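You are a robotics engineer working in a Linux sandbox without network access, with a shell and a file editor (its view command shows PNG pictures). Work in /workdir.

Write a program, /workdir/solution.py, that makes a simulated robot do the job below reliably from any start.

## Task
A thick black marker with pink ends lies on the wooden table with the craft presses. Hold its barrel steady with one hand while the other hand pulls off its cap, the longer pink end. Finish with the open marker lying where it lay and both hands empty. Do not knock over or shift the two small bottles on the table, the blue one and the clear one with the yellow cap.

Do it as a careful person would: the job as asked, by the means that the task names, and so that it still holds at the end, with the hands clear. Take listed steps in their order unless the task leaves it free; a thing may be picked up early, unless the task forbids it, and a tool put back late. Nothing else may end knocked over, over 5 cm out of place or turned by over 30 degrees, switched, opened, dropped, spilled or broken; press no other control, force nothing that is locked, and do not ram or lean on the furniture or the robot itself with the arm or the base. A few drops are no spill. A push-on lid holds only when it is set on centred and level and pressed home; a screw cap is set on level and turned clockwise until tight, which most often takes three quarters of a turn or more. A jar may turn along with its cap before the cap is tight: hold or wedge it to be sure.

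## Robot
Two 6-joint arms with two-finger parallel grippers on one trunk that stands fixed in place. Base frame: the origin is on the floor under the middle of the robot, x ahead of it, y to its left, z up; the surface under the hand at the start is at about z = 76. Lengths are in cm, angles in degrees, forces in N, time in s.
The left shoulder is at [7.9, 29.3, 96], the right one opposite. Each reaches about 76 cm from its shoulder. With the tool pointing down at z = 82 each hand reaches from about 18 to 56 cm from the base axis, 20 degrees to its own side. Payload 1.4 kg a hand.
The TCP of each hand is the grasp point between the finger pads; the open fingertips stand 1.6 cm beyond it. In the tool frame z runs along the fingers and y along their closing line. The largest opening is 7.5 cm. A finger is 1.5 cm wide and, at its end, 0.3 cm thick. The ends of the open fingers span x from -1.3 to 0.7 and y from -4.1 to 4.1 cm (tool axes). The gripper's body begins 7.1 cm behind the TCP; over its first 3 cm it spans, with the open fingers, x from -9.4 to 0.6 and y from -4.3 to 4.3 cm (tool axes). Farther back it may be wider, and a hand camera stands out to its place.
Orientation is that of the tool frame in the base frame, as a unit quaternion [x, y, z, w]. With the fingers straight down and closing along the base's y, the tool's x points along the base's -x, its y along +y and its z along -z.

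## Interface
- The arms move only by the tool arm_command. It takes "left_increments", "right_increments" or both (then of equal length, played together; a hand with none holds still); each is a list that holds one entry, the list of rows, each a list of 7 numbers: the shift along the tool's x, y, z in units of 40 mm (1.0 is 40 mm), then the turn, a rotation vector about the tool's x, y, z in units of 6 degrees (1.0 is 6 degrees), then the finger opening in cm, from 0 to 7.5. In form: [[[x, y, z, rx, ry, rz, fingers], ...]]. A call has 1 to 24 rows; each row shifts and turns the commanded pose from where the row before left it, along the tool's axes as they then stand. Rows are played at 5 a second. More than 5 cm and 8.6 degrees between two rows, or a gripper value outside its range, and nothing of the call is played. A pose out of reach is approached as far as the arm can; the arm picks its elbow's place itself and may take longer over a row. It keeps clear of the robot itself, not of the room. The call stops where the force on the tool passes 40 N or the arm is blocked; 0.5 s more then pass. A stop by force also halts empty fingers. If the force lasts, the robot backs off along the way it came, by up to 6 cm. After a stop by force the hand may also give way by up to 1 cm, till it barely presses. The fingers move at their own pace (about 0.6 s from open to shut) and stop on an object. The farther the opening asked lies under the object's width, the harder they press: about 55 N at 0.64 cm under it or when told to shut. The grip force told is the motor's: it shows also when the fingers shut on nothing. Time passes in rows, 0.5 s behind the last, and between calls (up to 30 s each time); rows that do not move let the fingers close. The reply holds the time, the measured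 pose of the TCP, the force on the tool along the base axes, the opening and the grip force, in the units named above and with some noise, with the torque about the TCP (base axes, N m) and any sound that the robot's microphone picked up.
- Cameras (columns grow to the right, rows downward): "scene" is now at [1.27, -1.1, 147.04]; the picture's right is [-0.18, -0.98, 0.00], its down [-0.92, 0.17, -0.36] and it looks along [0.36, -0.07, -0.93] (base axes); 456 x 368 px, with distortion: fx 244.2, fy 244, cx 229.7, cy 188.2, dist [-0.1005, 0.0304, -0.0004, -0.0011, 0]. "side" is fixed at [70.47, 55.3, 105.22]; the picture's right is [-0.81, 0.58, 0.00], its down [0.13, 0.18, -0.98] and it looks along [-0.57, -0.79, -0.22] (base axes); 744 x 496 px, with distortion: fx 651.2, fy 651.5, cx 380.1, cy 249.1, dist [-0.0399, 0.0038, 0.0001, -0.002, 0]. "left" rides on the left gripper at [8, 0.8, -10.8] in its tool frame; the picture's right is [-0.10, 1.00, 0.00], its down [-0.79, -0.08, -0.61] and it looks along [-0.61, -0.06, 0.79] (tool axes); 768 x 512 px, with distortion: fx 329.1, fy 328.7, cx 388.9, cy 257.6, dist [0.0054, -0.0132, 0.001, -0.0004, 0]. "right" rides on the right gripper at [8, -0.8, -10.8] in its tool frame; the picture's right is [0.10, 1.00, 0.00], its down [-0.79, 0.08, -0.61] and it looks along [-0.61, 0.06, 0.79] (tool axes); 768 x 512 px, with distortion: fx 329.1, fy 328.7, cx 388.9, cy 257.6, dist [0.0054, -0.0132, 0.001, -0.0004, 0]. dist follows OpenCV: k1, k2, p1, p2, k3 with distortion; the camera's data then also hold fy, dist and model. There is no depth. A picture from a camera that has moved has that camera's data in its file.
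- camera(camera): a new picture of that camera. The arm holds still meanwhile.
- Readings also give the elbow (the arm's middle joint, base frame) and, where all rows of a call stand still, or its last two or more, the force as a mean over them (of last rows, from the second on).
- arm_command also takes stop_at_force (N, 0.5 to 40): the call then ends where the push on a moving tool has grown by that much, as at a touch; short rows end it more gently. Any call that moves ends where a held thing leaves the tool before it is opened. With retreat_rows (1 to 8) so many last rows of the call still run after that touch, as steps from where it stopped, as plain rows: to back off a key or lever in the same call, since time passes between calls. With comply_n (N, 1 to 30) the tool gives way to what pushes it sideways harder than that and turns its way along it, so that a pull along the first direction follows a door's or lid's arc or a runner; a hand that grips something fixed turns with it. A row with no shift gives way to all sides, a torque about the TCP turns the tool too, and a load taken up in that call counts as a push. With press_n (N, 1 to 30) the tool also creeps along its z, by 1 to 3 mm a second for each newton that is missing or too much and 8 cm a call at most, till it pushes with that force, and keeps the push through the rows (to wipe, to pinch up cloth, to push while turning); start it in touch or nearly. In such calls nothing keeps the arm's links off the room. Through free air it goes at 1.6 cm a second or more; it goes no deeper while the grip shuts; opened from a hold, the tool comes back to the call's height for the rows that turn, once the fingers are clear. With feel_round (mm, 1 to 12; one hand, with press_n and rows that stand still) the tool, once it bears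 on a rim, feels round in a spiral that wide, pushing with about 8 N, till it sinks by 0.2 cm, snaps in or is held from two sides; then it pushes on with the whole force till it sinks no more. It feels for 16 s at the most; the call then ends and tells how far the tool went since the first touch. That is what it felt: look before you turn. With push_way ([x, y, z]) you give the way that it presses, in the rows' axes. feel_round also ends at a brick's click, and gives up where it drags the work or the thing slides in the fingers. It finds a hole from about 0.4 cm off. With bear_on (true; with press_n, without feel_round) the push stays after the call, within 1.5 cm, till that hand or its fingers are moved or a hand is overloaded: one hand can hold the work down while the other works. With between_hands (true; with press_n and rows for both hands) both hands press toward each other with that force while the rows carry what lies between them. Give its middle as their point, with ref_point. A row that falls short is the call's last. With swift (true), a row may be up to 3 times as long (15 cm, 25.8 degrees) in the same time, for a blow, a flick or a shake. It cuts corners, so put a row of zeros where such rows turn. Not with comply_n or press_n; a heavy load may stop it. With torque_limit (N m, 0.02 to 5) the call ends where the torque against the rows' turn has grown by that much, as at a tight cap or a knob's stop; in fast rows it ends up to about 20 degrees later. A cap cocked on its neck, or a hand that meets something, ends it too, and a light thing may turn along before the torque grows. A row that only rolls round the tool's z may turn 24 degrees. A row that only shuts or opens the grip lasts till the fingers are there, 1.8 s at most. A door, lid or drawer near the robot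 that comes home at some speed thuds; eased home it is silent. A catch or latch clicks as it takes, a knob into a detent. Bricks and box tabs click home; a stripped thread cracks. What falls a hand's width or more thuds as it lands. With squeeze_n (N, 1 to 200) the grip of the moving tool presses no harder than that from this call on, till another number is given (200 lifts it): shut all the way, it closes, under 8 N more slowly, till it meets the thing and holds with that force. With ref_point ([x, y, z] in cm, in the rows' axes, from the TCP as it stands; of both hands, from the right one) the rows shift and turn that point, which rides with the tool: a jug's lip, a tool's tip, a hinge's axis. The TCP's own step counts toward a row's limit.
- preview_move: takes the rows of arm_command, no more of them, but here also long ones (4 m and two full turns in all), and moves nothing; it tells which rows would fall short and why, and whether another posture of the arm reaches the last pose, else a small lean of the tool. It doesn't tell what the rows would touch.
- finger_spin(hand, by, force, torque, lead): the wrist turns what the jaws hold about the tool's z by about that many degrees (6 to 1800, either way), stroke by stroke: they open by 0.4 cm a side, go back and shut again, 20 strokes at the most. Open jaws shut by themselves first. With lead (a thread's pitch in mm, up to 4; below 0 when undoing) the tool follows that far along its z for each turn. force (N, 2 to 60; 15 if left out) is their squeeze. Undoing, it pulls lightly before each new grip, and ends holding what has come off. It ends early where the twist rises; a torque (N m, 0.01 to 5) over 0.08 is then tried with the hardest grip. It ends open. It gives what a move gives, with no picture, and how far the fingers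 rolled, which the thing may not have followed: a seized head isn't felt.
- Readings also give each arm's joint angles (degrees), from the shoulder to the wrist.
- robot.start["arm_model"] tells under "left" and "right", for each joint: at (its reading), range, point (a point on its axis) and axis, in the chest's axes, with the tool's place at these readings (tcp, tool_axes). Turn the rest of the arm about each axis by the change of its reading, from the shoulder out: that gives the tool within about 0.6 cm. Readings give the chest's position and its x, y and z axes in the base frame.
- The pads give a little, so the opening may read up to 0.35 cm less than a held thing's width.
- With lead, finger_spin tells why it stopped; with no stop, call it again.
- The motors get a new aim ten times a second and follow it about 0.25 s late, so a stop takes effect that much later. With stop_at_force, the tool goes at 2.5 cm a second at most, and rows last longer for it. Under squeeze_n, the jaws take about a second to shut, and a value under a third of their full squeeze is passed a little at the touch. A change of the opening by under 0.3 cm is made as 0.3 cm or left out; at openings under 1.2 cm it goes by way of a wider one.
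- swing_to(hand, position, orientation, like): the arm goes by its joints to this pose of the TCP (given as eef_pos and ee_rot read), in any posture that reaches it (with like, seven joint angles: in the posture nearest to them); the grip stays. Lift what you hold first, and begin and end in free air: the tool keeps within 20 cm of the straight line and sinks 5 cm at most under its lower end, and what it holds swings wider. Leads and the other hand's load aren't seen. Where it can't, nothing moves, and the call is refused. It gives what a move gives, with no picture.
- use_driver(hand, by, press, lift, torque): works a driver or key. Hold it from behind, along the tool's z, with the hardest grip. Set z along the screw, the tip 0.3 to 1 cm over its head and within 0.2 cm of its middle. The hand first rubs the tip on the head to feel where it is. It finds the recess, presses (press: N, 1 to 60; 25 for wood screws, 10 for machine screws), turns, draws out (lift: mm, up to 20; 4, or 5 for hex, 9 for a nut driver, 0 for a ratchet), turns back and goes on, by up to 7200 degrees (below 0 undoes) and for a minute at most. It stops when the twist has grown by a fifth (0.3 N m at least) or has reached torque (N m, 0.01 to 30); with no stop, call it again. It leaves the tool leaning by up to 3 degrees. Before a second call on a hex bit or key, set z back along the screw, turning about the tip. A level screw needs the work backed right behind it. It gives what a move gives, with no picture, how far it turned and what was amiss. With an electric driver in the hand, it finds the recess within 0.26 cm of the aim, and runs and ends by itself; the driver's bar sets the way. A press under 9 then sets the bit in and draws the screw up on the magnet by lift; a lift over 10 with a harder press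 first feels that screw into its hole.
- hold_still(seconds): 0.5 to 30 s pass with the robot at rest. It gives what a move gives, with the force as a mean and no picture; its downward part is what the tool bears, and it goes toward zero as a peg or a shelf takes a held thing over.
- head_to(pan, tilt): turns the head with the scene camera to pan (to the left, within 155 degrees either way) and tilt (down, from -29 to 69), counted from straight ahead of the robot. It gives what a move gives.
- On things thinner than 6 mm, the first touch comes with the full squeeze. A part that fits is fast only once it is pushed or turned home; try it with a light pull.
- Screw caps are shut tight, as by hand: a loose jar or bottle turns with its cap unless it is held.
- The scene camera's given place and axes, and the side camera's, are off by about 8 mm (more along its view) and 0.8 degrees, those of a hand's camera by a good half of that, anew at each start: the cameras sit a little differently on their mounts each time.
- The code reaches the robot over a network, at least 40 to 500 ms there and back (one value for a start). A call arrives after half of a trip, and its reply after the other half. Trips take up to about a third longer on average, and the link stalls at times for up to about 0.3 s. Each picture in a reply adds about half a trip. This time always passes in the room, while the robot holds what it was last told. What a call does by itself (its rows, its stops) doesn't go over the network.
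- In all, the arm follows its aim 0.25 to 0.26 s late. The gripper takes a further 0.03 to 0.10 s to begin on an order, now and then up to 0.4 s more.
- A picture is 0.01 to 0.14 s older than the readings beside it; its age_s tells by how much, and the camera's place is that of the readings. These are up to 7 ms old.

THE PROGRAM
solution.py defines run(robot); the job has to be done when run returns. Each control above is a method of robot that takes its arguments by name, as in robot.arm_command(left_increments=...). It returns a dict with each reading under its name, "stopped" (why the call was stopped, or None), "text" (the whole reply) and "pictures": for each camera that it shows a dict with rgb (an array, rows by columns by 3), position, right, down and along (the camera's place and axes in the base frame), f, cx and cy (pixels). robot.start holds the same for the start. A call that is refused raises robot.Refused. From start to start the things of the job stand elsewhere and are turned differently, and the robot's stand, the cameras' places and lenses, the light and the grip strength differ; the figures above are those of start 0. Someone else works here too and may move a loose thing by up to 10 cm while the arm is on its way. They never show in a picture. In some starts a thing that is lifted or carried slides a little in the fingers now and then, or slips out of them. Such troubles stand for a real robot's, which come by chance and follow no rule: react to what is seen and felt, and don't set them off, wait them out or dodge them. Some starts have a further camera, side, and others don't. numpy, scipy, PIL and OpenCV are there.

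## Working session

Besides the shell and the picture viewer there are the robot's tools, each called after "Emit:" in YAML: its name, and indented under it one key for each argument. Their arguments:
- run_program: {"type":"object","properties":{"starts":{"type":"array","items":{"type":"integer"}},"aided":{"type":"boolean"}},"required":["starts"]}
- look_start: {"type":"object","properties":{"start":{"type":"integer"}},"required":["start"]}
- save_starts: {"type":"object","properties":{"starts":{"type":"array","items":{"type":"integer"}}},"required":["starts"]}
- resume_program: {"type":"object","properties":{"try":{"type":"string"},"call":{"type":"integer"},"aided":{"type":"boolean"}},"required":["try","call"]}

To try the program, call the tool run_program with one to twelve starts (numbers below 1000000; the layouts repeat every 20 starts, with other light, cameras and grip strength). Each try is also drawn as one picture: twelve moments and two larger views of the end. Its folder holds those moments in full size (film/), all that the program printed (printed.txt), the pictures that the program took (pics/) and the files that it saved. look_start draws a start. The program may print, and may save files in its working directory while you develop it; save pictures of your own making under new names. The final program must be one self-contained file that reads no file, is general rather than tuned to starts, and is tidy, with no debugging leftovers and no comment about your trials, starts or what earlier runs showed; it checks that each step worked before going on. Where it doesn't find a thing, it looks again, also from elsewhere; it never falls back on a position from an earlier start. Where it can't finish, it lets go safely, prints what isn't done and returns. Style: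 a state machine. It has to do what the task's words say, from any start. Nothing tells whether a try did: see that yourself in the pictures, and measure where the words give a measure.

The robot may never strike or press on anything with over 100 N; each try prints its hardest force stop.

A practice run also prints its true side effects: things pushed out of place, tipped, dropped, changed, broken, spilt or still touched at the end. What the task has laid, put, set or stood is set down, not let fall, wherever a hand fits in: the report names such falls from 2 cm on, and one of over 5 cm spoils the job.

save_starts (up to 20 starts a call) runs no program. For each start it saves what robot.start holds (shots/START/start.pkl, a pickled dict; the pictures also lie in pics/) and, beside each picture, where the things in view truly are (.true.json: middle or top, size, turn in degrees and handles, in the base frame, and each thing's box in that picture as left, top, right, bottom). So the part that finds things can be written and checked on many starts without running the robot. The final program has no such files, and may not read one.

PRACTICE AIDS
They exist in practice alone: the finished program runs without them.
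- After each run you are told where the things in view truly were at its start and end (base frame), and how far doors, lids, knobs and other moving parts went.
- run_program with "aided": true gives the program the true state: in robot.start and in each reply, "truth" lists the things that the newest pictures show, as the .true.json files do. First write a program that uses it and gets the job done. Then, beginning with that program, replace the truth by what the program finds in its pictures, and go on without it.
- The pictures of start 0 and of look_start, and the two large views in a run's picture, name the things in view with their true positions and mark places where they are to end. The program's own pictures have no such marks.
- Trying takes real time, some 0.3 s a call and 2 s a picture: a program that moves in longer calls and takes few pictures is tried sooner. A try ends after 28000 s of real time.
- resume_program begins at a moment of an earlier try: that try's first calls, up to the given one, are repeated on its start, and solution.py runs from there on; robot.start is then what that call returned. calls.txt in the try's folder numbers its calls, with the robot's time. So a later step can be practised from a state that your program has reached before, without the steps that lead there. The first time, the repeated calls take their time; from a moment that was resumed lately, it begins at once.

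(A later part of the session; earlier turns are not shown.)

```bash
cd /workdir; ls runs/027_start3404/pics | tail -4; cat > dev/ends.py <<'E'
import sys,glob,os,json
import numpy as np
from PIL import Image,ImageDraw
tiles=[]
for d in sorted(glob.glob('/workdir/runs/'+sys.argv[1]),key=lambda d:int(d.split('start')[1])):
    p=sorted(glob.glob(d+'/pics/*scene*.png')+glob.glob(d+'/pics/*scene*.jpg'))[-1]
    t=Image.open(p).convert('RGB').crop((140,175,330,265)).resize((532,252),Image.LANCZOS)
    ImageDraw.Draw(t).text((4,236),os.path.basename(d)+' '+os.path.basename(p),fill='white'); tiles.append(np.array(t))
while len(tiles)%3: tiles.append(0*tiles[0])
Image.fromarray(np.vstack([np.hstack(tiles[i:i+3]) for i in range(0,len(tiles),3)])).save('/workdir/dev/ends.png')
E
python dev/ends.py '027*'; cat runs/027*/printed.txt | sort | uniq -c; cmp solution.py runs/027_start1201/solution.py && echo same file
```

```text
024_left.json
024_left.png
064_scene.json
064_scene.png
     12 Done: the cap is off and the open marker lies where it lay.
same file
```

View /workdir/dev/ends.png

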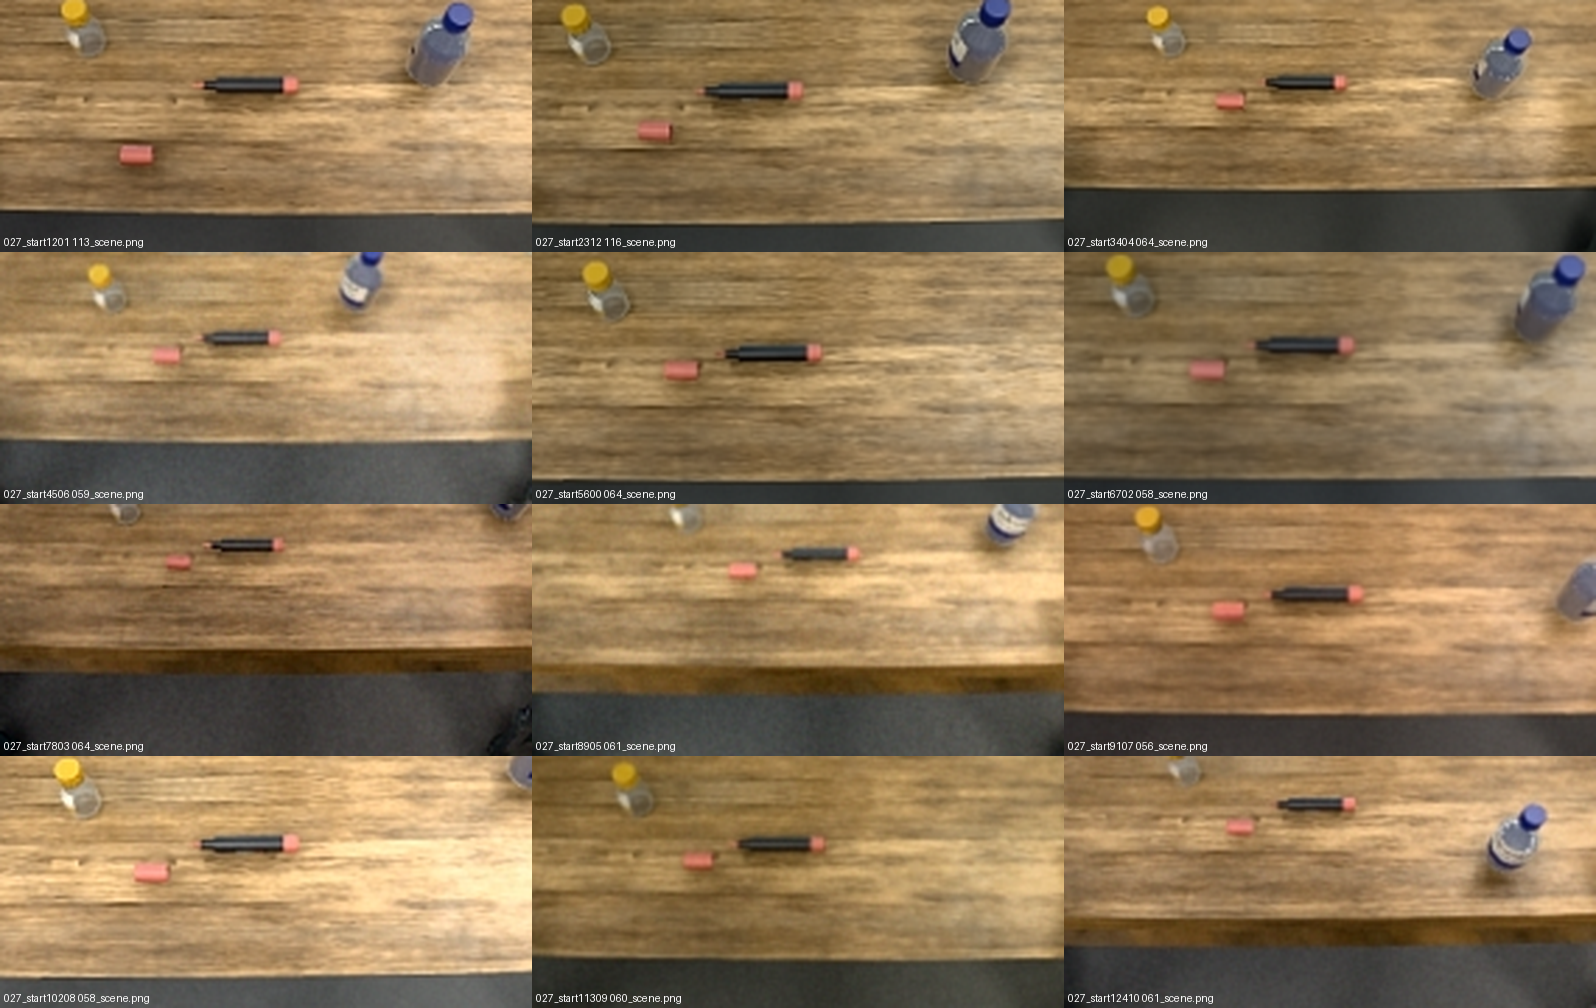

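Emit:
run_program:
  starts: [13511,14613,15714,16815,17916,18017,19118,20219]

```text
start 13511: the program ran to its end; ended at 66 s after 51 calls; force stops 0; side effects: none; picture: runs/028_start13511/film.png
truly, at the start (base frame, cm): art marker middle [33.0, 1.1, 77.0], turned 180.0 degrees; ink refill bottle middle [31.5, -37.0, 82.4], turned 32.0 degrees; sample bottle middle [39.0, 20.0, 80.1], turned 180.0 degrees; lid middle [39.0, 20.0, 83.8], turned 180.0 degrees; marker cap middle [33.0, 6.2, 77.0], turned 180.0 degrees; lid middle [31.5, -37.0, 88.3], turned 32.0 degrees; gift tag middle [52.0, 21.0, 76.0], turned -94.0 degrees; carded strawberry bag middle [55.0, -19.5, 76.2], turned -91.0 degrees; cat postcard middle [55.0, -5.0, 76.0], turned 179.0 degrees; mushroom postcard middle [55.0, 7.5, 76.0], turned -180.0 degrees; stamp card middle [52.0, 33.0, 76.0], turned -89.0 degrees; carded bear bag middle [55.0, -32.0, 76.2], turned -92.0 degrees; gift tag middle [63.0, 21.0, 76.0], turned -85.0 degrees; stamp card middle [63.0, 33.0, 76.0], turned -93.0 degrees; red ink pad middle [51.0, 48.0, 76.7], turned -90.0 degrees; heart badge middle [50.5, -46.5, 76.3], turned 161.0 degrees
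truly, at the end (base frame, cm): art marker middle [32.7, 1.2, 76.9], turned -180.0 degrees; ink refill bottle middle [31.5, -37.0, 82.4], turned 32.0 degrees; sample bottle middle [39.0, 20.0, 80.1], turned 180.0 degrees; lid middle [31.5, -37.0, 88.3], turned 32.0 degrees; red ink pad middle [51.0, 48.0, 76.7], turned -90.0 degrees; heart badge middle [50.5, -46.5, 76.3], turned 161.0 degrees; mushroom badge middle [50.5, -55.0, 76.3], turned 151.0 degrees; lid middle [39.0, 20.0, 83.8], turned 180.0 degrees; stamp card middle [52.0, 33.0, 76.0], turned -89.0 degrees; cloud sticker pack middle [31.0, 76.6, 76.9], turned -90.0 degrees; finished work tray middle [35.0, -77.0, 77.7], turned -90.0 degrees; fish badge middle [59.0, -46.5, 76.3], turned 155.0 degrees; pencil middle [58.0, 59.0, 76.3], turned 178.0 degrees; cat badge middle [59.0, -55.0, 76.3], turned -166.0 degrees; thank you stamp middle [62.0, 48.0, 79.7], turned -90.0 degrees; pencil middle [58.0, 62.6, 76.3], turned -178.0 degrees
Done: the cap is off and the open marker lies where it lay.

start 14613: the program ran to its end; ended at 85 s after 51 calls; force stops 0; side effects: none; picture: runs/028_start14613/film.png
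truly, at the start (base frame, cm): art marker middle [38.0, -3.9, 77.0], turned 180.0 degrees; ink refill bottle middle [44.6, -30.2, 82.4], turned -63.0 degrees; sample bottle middle [44.0, 15.0, 80.1], turned 180.0 degrees; lid middle [44.6, -30.2, 88.3], turned -63.0 degrees; marker cap middle [38.0, 1.2, 77.0], turned 180.0 degrees; lid middle [44.0, 15.0, 83.8], turned 180.0 degrees; cat postcard middle [60.0, -10.0, 76.0], turned 179.0 degrees; carded strawberry bag middle [60.0, -24.5, 76.2], turned -91.0 degrees; mushroom postcard middle [60.0, 2.5, 76.0], turned -180.0 degrees; carded bear bag middle [60.0, -37.0, 76.2], turned -92.0 degrees; gift tag middle [57.0, 16.0, 76.0], turned -94.0 degrees; heart badge middle [55.5, -51.5, 76.3], turned 161.0 degrees; stamp card middle [57.0, 28.0, 76.0], turned -89.0 degrees
truly, at the end (base frame, cm): art marker middle [37.6, -4.0, 76.9], turned -180.0 degrees; ink refill bottle middle [44.6, -30.2, 82.4], turned -63.0 degrees; sample bottle middle [44.0, 15.0, 80.1], turned 180.0 degrees; lid middle [44.6, -30.2, 88.3], turned -63.0 degrees; cloud sticker pack middle [36.0, 71.6, 76.9], turned -90.0 degrees; heart badge middle [55.5, -51.5, 76.3], turned 161.0 degrees; red ink pad middle [56.0, 43.0, 76.7], turned -90.0 degrees; mushroom badge middle [55.5, -60.0, 76.3], turned 151.0 degrees; restock tray middle [36.0, 77.0, 77.0], turned -90.0 degrees; carded bear bag middle [60.0, -37.0, 76.2], turned -92.0 degrees; pencil middle [63.0, 54.0, 76.3], turned 178.0 degrees; pencil middle [63.0, 57.6, 76.3], turned -178.0 degrees; fish badge middle [64.0, -51.5, 76.3], turned 155.0 degrees; fish memo block middle [57.0, 71.0, 77.1], turned -86.0 degrees; flower sticker pack middle [36.0, 82.4, 76.9], turned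 -90.0 degrees; finished work tray middle [40.0, -82.0, 77.7], turned -90.0 degrees
Done: the cap is off and the open marker lies where it lay.

start 15714: the program ran to its end; ended at 76 s after 48 calls; force stops 0; side effects: none; picture: runs/028_start15714/film.png
truly, at the start (base frame, cm): art marker middle [33.0, 1.1, 77.0], turned 180.0 degrees; ink refill bottle middle [36.9, -39.2, 82.4], turned 74.0 degrees; sample bottle middle [39.0, 20.0, 80.1], turned 180.0 degrees; lid middle [39.0, 20.0, 83.8], turned 180.0 degrees; marker cap middle [33.0, 6.2, 77.0], turned 180.0 degrees; lid middle [36.9, -39.2, 88.3], turned 74.0 degrees; gift tag middle [52.0, 21.0, 76.0], turned -94.0 degrees; carded strawberry bag middle [55.0, -19.5, 76.2], turned -91.0 degrees; cat postcard middle [55.0, -5.0, 76.0], turned 179.0 degrees; mushroom postcard middle [55.0, 7.5, 76.0], turned -180.0 degrees; carded bear bag middle [55.0, -32.0, 76.2], turned -92.0 degrees; stamp card middle [52.0, 33.0, 76.0], turned -89.0 degrees; gift tag middle [63.0, 21.0, 76.0], turned -85.0 degrees; heart badge middle [50.5, -46.5, 76.3], turned 161.0 degrees; stamp card middle [63.0, 33.0, 76.0], turned -93.0 degrees
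truly, at the end (base frame, cm): art marker middle [32.8, 1.1, 76.9], turned -180.0 degrees; ink refill bottle middle [36.9, -39.2, 82.4], turned 74.0 degrees; sample bottle middle [39.0, 20.0, 80.1], turned 180.0 degrees; lid middle [36.9, -39.2, 88.3], turned 74.0 degrees; red ink pad middle [51.0, 48.0, 76.7], turned -90.0 degrees; heart badge middle [50.5, -46.5, 76.3], turned 161.0 degrees; mushroom badge middle [50.5, -55.0, 76.3], turned 151.0 degrees; lid middle [39.0, 20.0, 83.8], turned 180.0 degrees; stamp card middle [52.0, 33.0, 76.0], turned -89.0 degrees; cloud sticker pack middle [31.0, 76.6, 76.9], turned -90.0 degrees; fish badge middle [59.0, -46.5, 76.3], turned 155.0 degrees; pencil middle [58.0, 59.0, 76.3], turned 178.0 degrees; finished work tray middle [35.0, -77.0, 77.7], turned -90.0 degrees; cat badge middle [59.0, -55.0, 76.3], turned -166.0 degrees; thank you stamp middle [62.0, 48.0, 79.7], turned -90.0 degrees; pencil middle [58.0, 62.6, 76.3], turned -178.0 degrees
Done: the cap is off and the open marker lies where it lay.

start 16815: the program ran to its end; ended at 78 s after 50 calls; force stops 0; side effects: none; picture: runs/028_start16815/film.png
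truly, at the start (base frame, cm): art marker middle [38.0, 1.1, 77.0], turned 180.0 degrees; ink refill bottle middle [46.9, -21.5, 82.4], turned 66.0 degrees; sample bottle middle [44.0, 20.0, 80.1], turned 180.0 degrees; lid middle [46.9, -21.5, 88.3], turned 66.0 degrees; lid middle [44.0, 20.0, 83.8], turned 180.0 degrees; marker cap middle [38.0, 6.2, 77.0], turned 180.0 degrees; carded strawberry bag middle [60.0, -19.5, 76.2], turned -91.0 degrees; cat postcard middle [60.0, -5.0, 76.0], turned 179.0 degrees; carded bear bag middle [60.0, -32.0, 76.2], turned -92.0 degrees; gift tag middle [57.0, 21.0, 76.0], turned -94.0 degrees; mushroom postcard middle [60.0, 7.5, 76.0], turned -180.0 degrees; stamp card middle [57.0, 33.0, 76.0], turned -89.0 degrees; heart badge middle [55.5, -46.5, 76.3], turned 161.0 degrees; gift tag middle [68.0, 21.0, 76.0], turned -85.0 degrees
truly, at the end (base frame, cm): art marker middle [38.4, 1.2, 76.9], turned -180.0 degrees; ink refill bottle middle [46.9, -21.5, 82.4], turned 66.0 degrees; sample bottle middle [44.0, 20.0, 80.1], turned 180.0 degrees; red ink pad middle [56.0, 48.0, 76.7], turned -90.0 degrees; heart badge middle [55.5, -46.5, 76.3], turned 161.0 degrees; mushroom badge middle [55.5, -55.0, 76.3], turned 151.0 degrees; lid middle [46.9, -21.5, 88.3], turned 66.0 degrees; cloud sticker pack middle [36.0, 76.6, 76.9], turned -90.0 degrees; lid middle [44.0, 20.0, 83.8], turned 180.0 degrees; finished work tray middle [40.0, -77.0, 77.7], turned -90.0 degrees; stamp card middle [57.0, 33.0, 76.0], turned -89.0 degrees; pencil middle [63.0, 59.0, 76.3], turned 178.0 degrees; fish badge middle [64.0, -46.5, 76.3], turned 155.0 degrees; restock tray middle [36.0, 82.0, 77.0], turned -90.0 degrees; cat badge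 middle [64.0, -55.0, 76.3], turned -166.0 degrees; carded bear bag middle [60.0, -32.0, 76.2], turned -92.0 degrees
Done: the cap is off and the open marker lies where it lay.

start 17916: the program ran to its end; ended at 67 s after 51 calls; force stops 0; side effects: none; picture: runs/028_start17916/film.png
truly, at the start (base frame, cm): art marker middle [33.0, 1.1, 77.0], turned 180.0 degrees; ink refill bottle middle [39.2, -27.9, 82.4], turned -137.0 degrees; sample bottle middle [39.0, 20.0, 80.1], turned 180.0 degrees; lid middle [39.0, 20.0, 83.8], turned 180.0 degrees; lid middle [39.2, -27.9, 88.3], turned -137.0 degrees; marker cap middle [33.0, 6.2, 77.0], turned 180.0 degrees; gift tag middle [52.0, 21.0, 76.0], turned -94.0 degrees; mushroom postcard middle [55.0, 7.5, 76.0], turned -180.0 degrees; stamp card middle [52.0, 33.0, 76.0], turned -89.0 degrees; cat postcard middle [55.0, -5.0, 76.0], turned 179.0 degrees; gift tag middle [63.0, 21.0, 76.0], turned -85.0 degrees; carded strawberry bag middle [55.0, -19.5, 76.2], turned -91.0 degrees; stamp card middle [63.0, 33.0, 76.0], turned -93.0 degrees; carded bear bag middle [55.0, -32.0, 76.2], turned -92.0 degrees; red ink pad middle [51.0, 48.0, 76.7], turned -90.0 degrees; heart badge middle [50.5, -46.5, 76.3], turned 161.0 degrees
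truly, at the end (base frame, cm): art marker middle [32.5, 1.3, 76.9], turned -180.0 degrees; ink refill bottle middle [39.2, -27.9, 82.4], turned -137.0 degrees; sample bottle middle [39.0, 20.0, 80.1], turned 180.0 degrees; lid middle [39.2, -27.9, 88.3], turned -137.0 degrees; heart badge middle [50.5, -46.5, 76.3], turned 161.0 degrees; red ink pad middle [51.0, 48.0, 76.7], turned -90.0 degrees; mushroom badge middle [50.5, -55.0, 76.3], turned 151.0 degrees; cloud sticker pack middle [31.0, 76.6, 76.9], turned -90.0 degrees; lid middle [39.0, 20.0, 83.8], turned 180.0 degrees; stamp card middle [52.0, 33.0, 76.0], turned -89.0 degrees; fish badge middle [59.0, -46.5, 76.3], turned 155.0 degrees; pencil middle [58.0, 59.0, 76.3], turned 178.0 degrees; cat badge middle [59.0, -55.0, 76.3], turned -166.0 degrees; finished work tray middle [35.0, -77.0, 77.7], turned -90.0 degrees; carded bear bag middle [55.0, -32.0, 76.2], turned -92.0 degrees; thank you stamp middle [62.0, 48.0, 79.7], turned -90.0 degrees
Done: the cap is off and the open marker lies where it lay.

start 18017: the program ran to its end; ended at 64 s after 50 calls; force stops 0; side effects: none; picture: runs/028_start18017/film.png
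truly, at the start (base frame, cm): art marker middle [33.0, 1.1, 77.0], turned 180.0 degrees; ink refill bottle middle [44.3, -24.2, 82.4], turned 3.0 degrees; sample bottle middle [39.0, 20.0, 80.1], turned 180.0 degrees; lid middle [39.0, 20.0, 83.8], turned 180.0 degrees; marker cap middle [33.0, 6.2, 77.0], turned 180.0 degrees; lid middle [44.3, -24.2, 88.3], turned 3.0 degrees; gift tag middle [52.0, 21.0, 76.0], turned -94.0 degrees; mushroom postcard middle [55.0, 7.5, 76.0], turned -180.0 degrees; cat postcard middle [55.0, -5.0, 76.0], turned 179.0 degrees; stamp card middle [52.0, 33.0, 76.0], turned -89.0 degrees; carded strawberry bag middle [55.0, -19.5, 76.2], turned -91.0 degrees; gift tag middle [63.0, 21.0, 76.0], turned -85.0 degrees; carded bear bag middle [55.0, -32.0, 76.2], turned -92.0 degrees; stamp card middle [63.0, 33.0, 76.0], turned -93.0 degrees; heart badge middle [50.5, -46.5, 76.3], turned 161.0 degrees
truly, at the end (base frame, cm): art marker middle [32.8, 1.3, 76.9], turned -180.0 degrees; ink refill bottle middle [44.3, -24.2, 82.4], turned 3.0 degrees; sample bottle middle [39.0, 20.0, 80.1], turned 180.0 degrees; heart badge middle [50.5, -46.5, 76.3], turned 161.0 degrees; red ink pad middle [51.0, 48.0, 76.7], turned -90.0 degrees; mushroom badge middle [50.5, -55.0, 76.3], turned 151.0 degrees; lid middle [44.3, -24.2, 88.3], turned 3.0 degrees; lid middle [39.0, 20.0, 83.8], turned 180.0 degrees; stamp card middle [52.0, 33.0, 76.0], turned -89.0 degrees; cloud sticker pack middle [31.0, 76.6, 76.9], turned -90.0 degrees; finished work tray middle [35.0, -77.0, 77.7], turned -90.0 degrees; fish badge middle [59.0, -46.5, 76.3], turned 155.0 degrees; cat badge middle [59.0, -55.0, 76.3], turned -166.0 degrees; pencil middle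 [58.0, 59.0, 76.3], turned 178.0 degrees; thank you stamp middle [62.0, 48.0, 79.7], turned -90.0 degrees; carded bear bag middle [55.0, -32.0, 76.2], turned -92.0 degrees
Done: the cap is off and the open marker lies where it lay.

start 19118: the program ran to its end; ended at 81 s after 48 calls; force stops 0; side effects: none; picture: runs/028_start19118/film.png
truly, at the start (base frame, cm): art marker middle [33.0, 6.1, 77.0], turned 180.0 degrees; ink refill bottle middle [40.3, -18.5, 82.4], turned -92.0 degrees; sample bottle middle [39.0, 25.0, 80.1], turned 180.0 degrees; lid middle [39.0, 25.0, 83.8], turned 180.0 degrees; lid middle [40.3, -18.5, 88.3], turned -92.0 degrees; marker cap middle [33.0, 11.2, 77.0], turned 180.0 degrees; gift tag middle [52.0, 26.0, 76.0], turned -94.0 degrees; cat postcard middle [55.0, 0.0, 76.0], turned 179.0 degrees; mushroom postcard middle [55.0, 12.5, 76.0], turned -180.0 degrees; carded strawberry bag middle [55.0, -14.5, 76.2], turned -91.0 degrees; stamp card middle [52.0, 38.0, 76.0], turned -89.0 degrees; carded bear bag middle [55.0, -27.0, 76.2], turned -92.0 degrees; gift tag middle [63.0, 26.0, 76.0], turned -85.0 degrees
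truly, at the end (base frame, cm): art marker middle [32.6, 6.0, 76.9], turned -180.0 degrees; ink refill bottle middle [40.3, -18.5, 82.4], turned -92.0 degrees; sample bottle middle [39.0, 25.0, 80.1], turned 180.0 degrees; red ink pad middle [51.0, 53.0, 76.7], turned -90.0 degrees; lid middle [39.0, 25.0, 83.8], turned 180.0 degrees; mushroom badge middle [50.5, -50.0, 76.3], turned 151.0 degrees; heart badge middle [50.5, -41.5, 76.3], turned 161.0 degrees; finished work tray middle [35.0, -72.0, 77.7], turned -90.0 degrees; stamp card middle [52.0, 38.0, 76.0], turned -89.0 degrees; lid middle [40.3, -18.5, 88.3], turned -92.0 degrees; cat badge middle [59.0, -50.0, 76.3], turned -166.0 degrees; thank you stamp middle [62.0, 53.0, 79.7], turned -90.0 degrees; fish badge middle [59.0, -41.5, 76.3], turned 155.0 degrees; pencil middle [58.0, 64.0, 76.3], turned 178.0 degrees; gift tag middle [52.0, 26.0, 76.0], turned -94.0 degrees; plain kraft notebook middle [57.0, -67.0, 76.6], turned -88.0 degrees
Done: the cap is off and the open marker lies where it lay.

start 20219: the program ran to its end; ended at 67 s after 53 calls; force stops 0; side effects: none; picture: runs/028_start20219/film.png
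truly, at the start (base frame, cm): art marker middle [38.0, 1.1, 77.0], turned 180.0 degrees; ink refill bottle middle [44.8, -36.1, 82.4], turned 138.0 degrees; sample bottle middle [44.0, 20.0, 80.1], turned 180.0 degrees; lid middle [44.0, 20.0, 83.8], turned 180.0 degrees; marker cap middle [38.0, 6.2, 77.0], turned 180.0 degrees; lid middle [44.8, -36.1, 88.3], turned 138.0 degrees; gift tag middle [57.0, 21.0, 76.0], turned -94.0 degrees; carded strawberry bag middle [60.0, -19.5, 76.2], turned -91.0 degrees; stamp card middle [57.0, 33.0, 76.0], turned -89.0 degrees; cat postcard middle [60.0, -5.0, 76.0], turned 179.0 degrees; mushroom postcard middle [60.0, 7.5, 76.0], turned -180.0 degrees; carded bear bag middle [60.0, -32.0, 76.2], turned -92.0 degrees; gift tag middle [68.0, 21.0, 76.0], turned -85.0 degrees; stamp card middle [68.0, 33.0, 76.0], turned -93.0 degrees; red ink pad middle [56.0, 48.0, 76.7], turned -90.0 degrees; heart badge middle [55.5, -46.5, 76.3], turned 161.0 degrees
truly, at the end (base frame, cm): art marker middle [38.6, 1.2, 76.9], turned 179.0 degrees; ink refill bottle middle [44.8, -36.1, 82.4], turned 138.0 degrees; sample bottle middle [44.0, 20.0, 80.1], turned 180.0 degrees; lid middle [44.8, -36.1, 88.3], turned 138.0 degrees; heart badge middle [55.5, -46.5, 76.3], turned 161.0 degrees; mushroom badge middle [55.5, -55.0, 76.3], turned 151.0 degrees; red ink pad middle [56.0, 48.0, 76.7], turned -90.0 degrees; cloud sticker pack middle [36.0, 76.6, 76.9], turned -90.0 degrees; lid middle [44.0, 20.0, 83.8], turned 180.0 degrees; finished work tray middle [40.0, -77.0, 77.7], turned -90.0 degrees; stamp card middle [57.0, 33.0, 76.0], turned -89.0 degrees; fish badge middle [64.0, -46.5, 76.3], turned 155.0 degrees; cat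 badge middle [64.0, -55.0, 76.3], turned -166.0 degrees; pencil middle [63.0, 59.0, 76.3], turned 178.0 degrees; restock tray middle [36.0, 82.0, 77.0], turned -90.0 degrees; carded bear bag middle [60.0, -32.0, 76.2], turned -92.0 degrees
Done: the cap is off and the open marker lies where it lay.
```

```bash
cd /workdir; python dev/ends.py '028*'; cat runs/028*/printed.txt | sort | uniq -c; cmp solution.py prog.py && cmp solution.py runs/028_start20219/solution.py && echo same file
```

```text
      8 Done: the cap is off and the open marker lies where it lay.
same file
```

View /workdir/dev/ends.png

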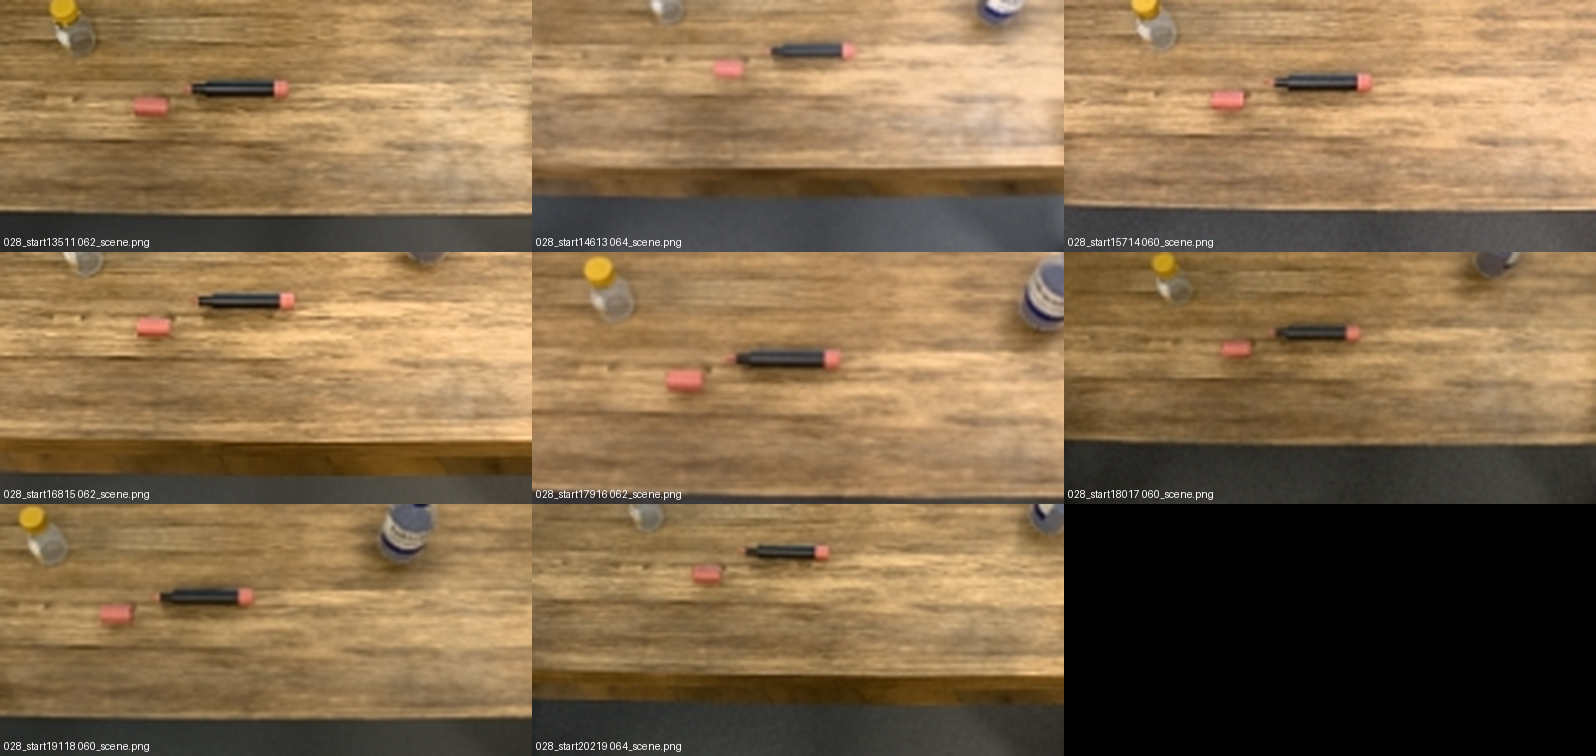

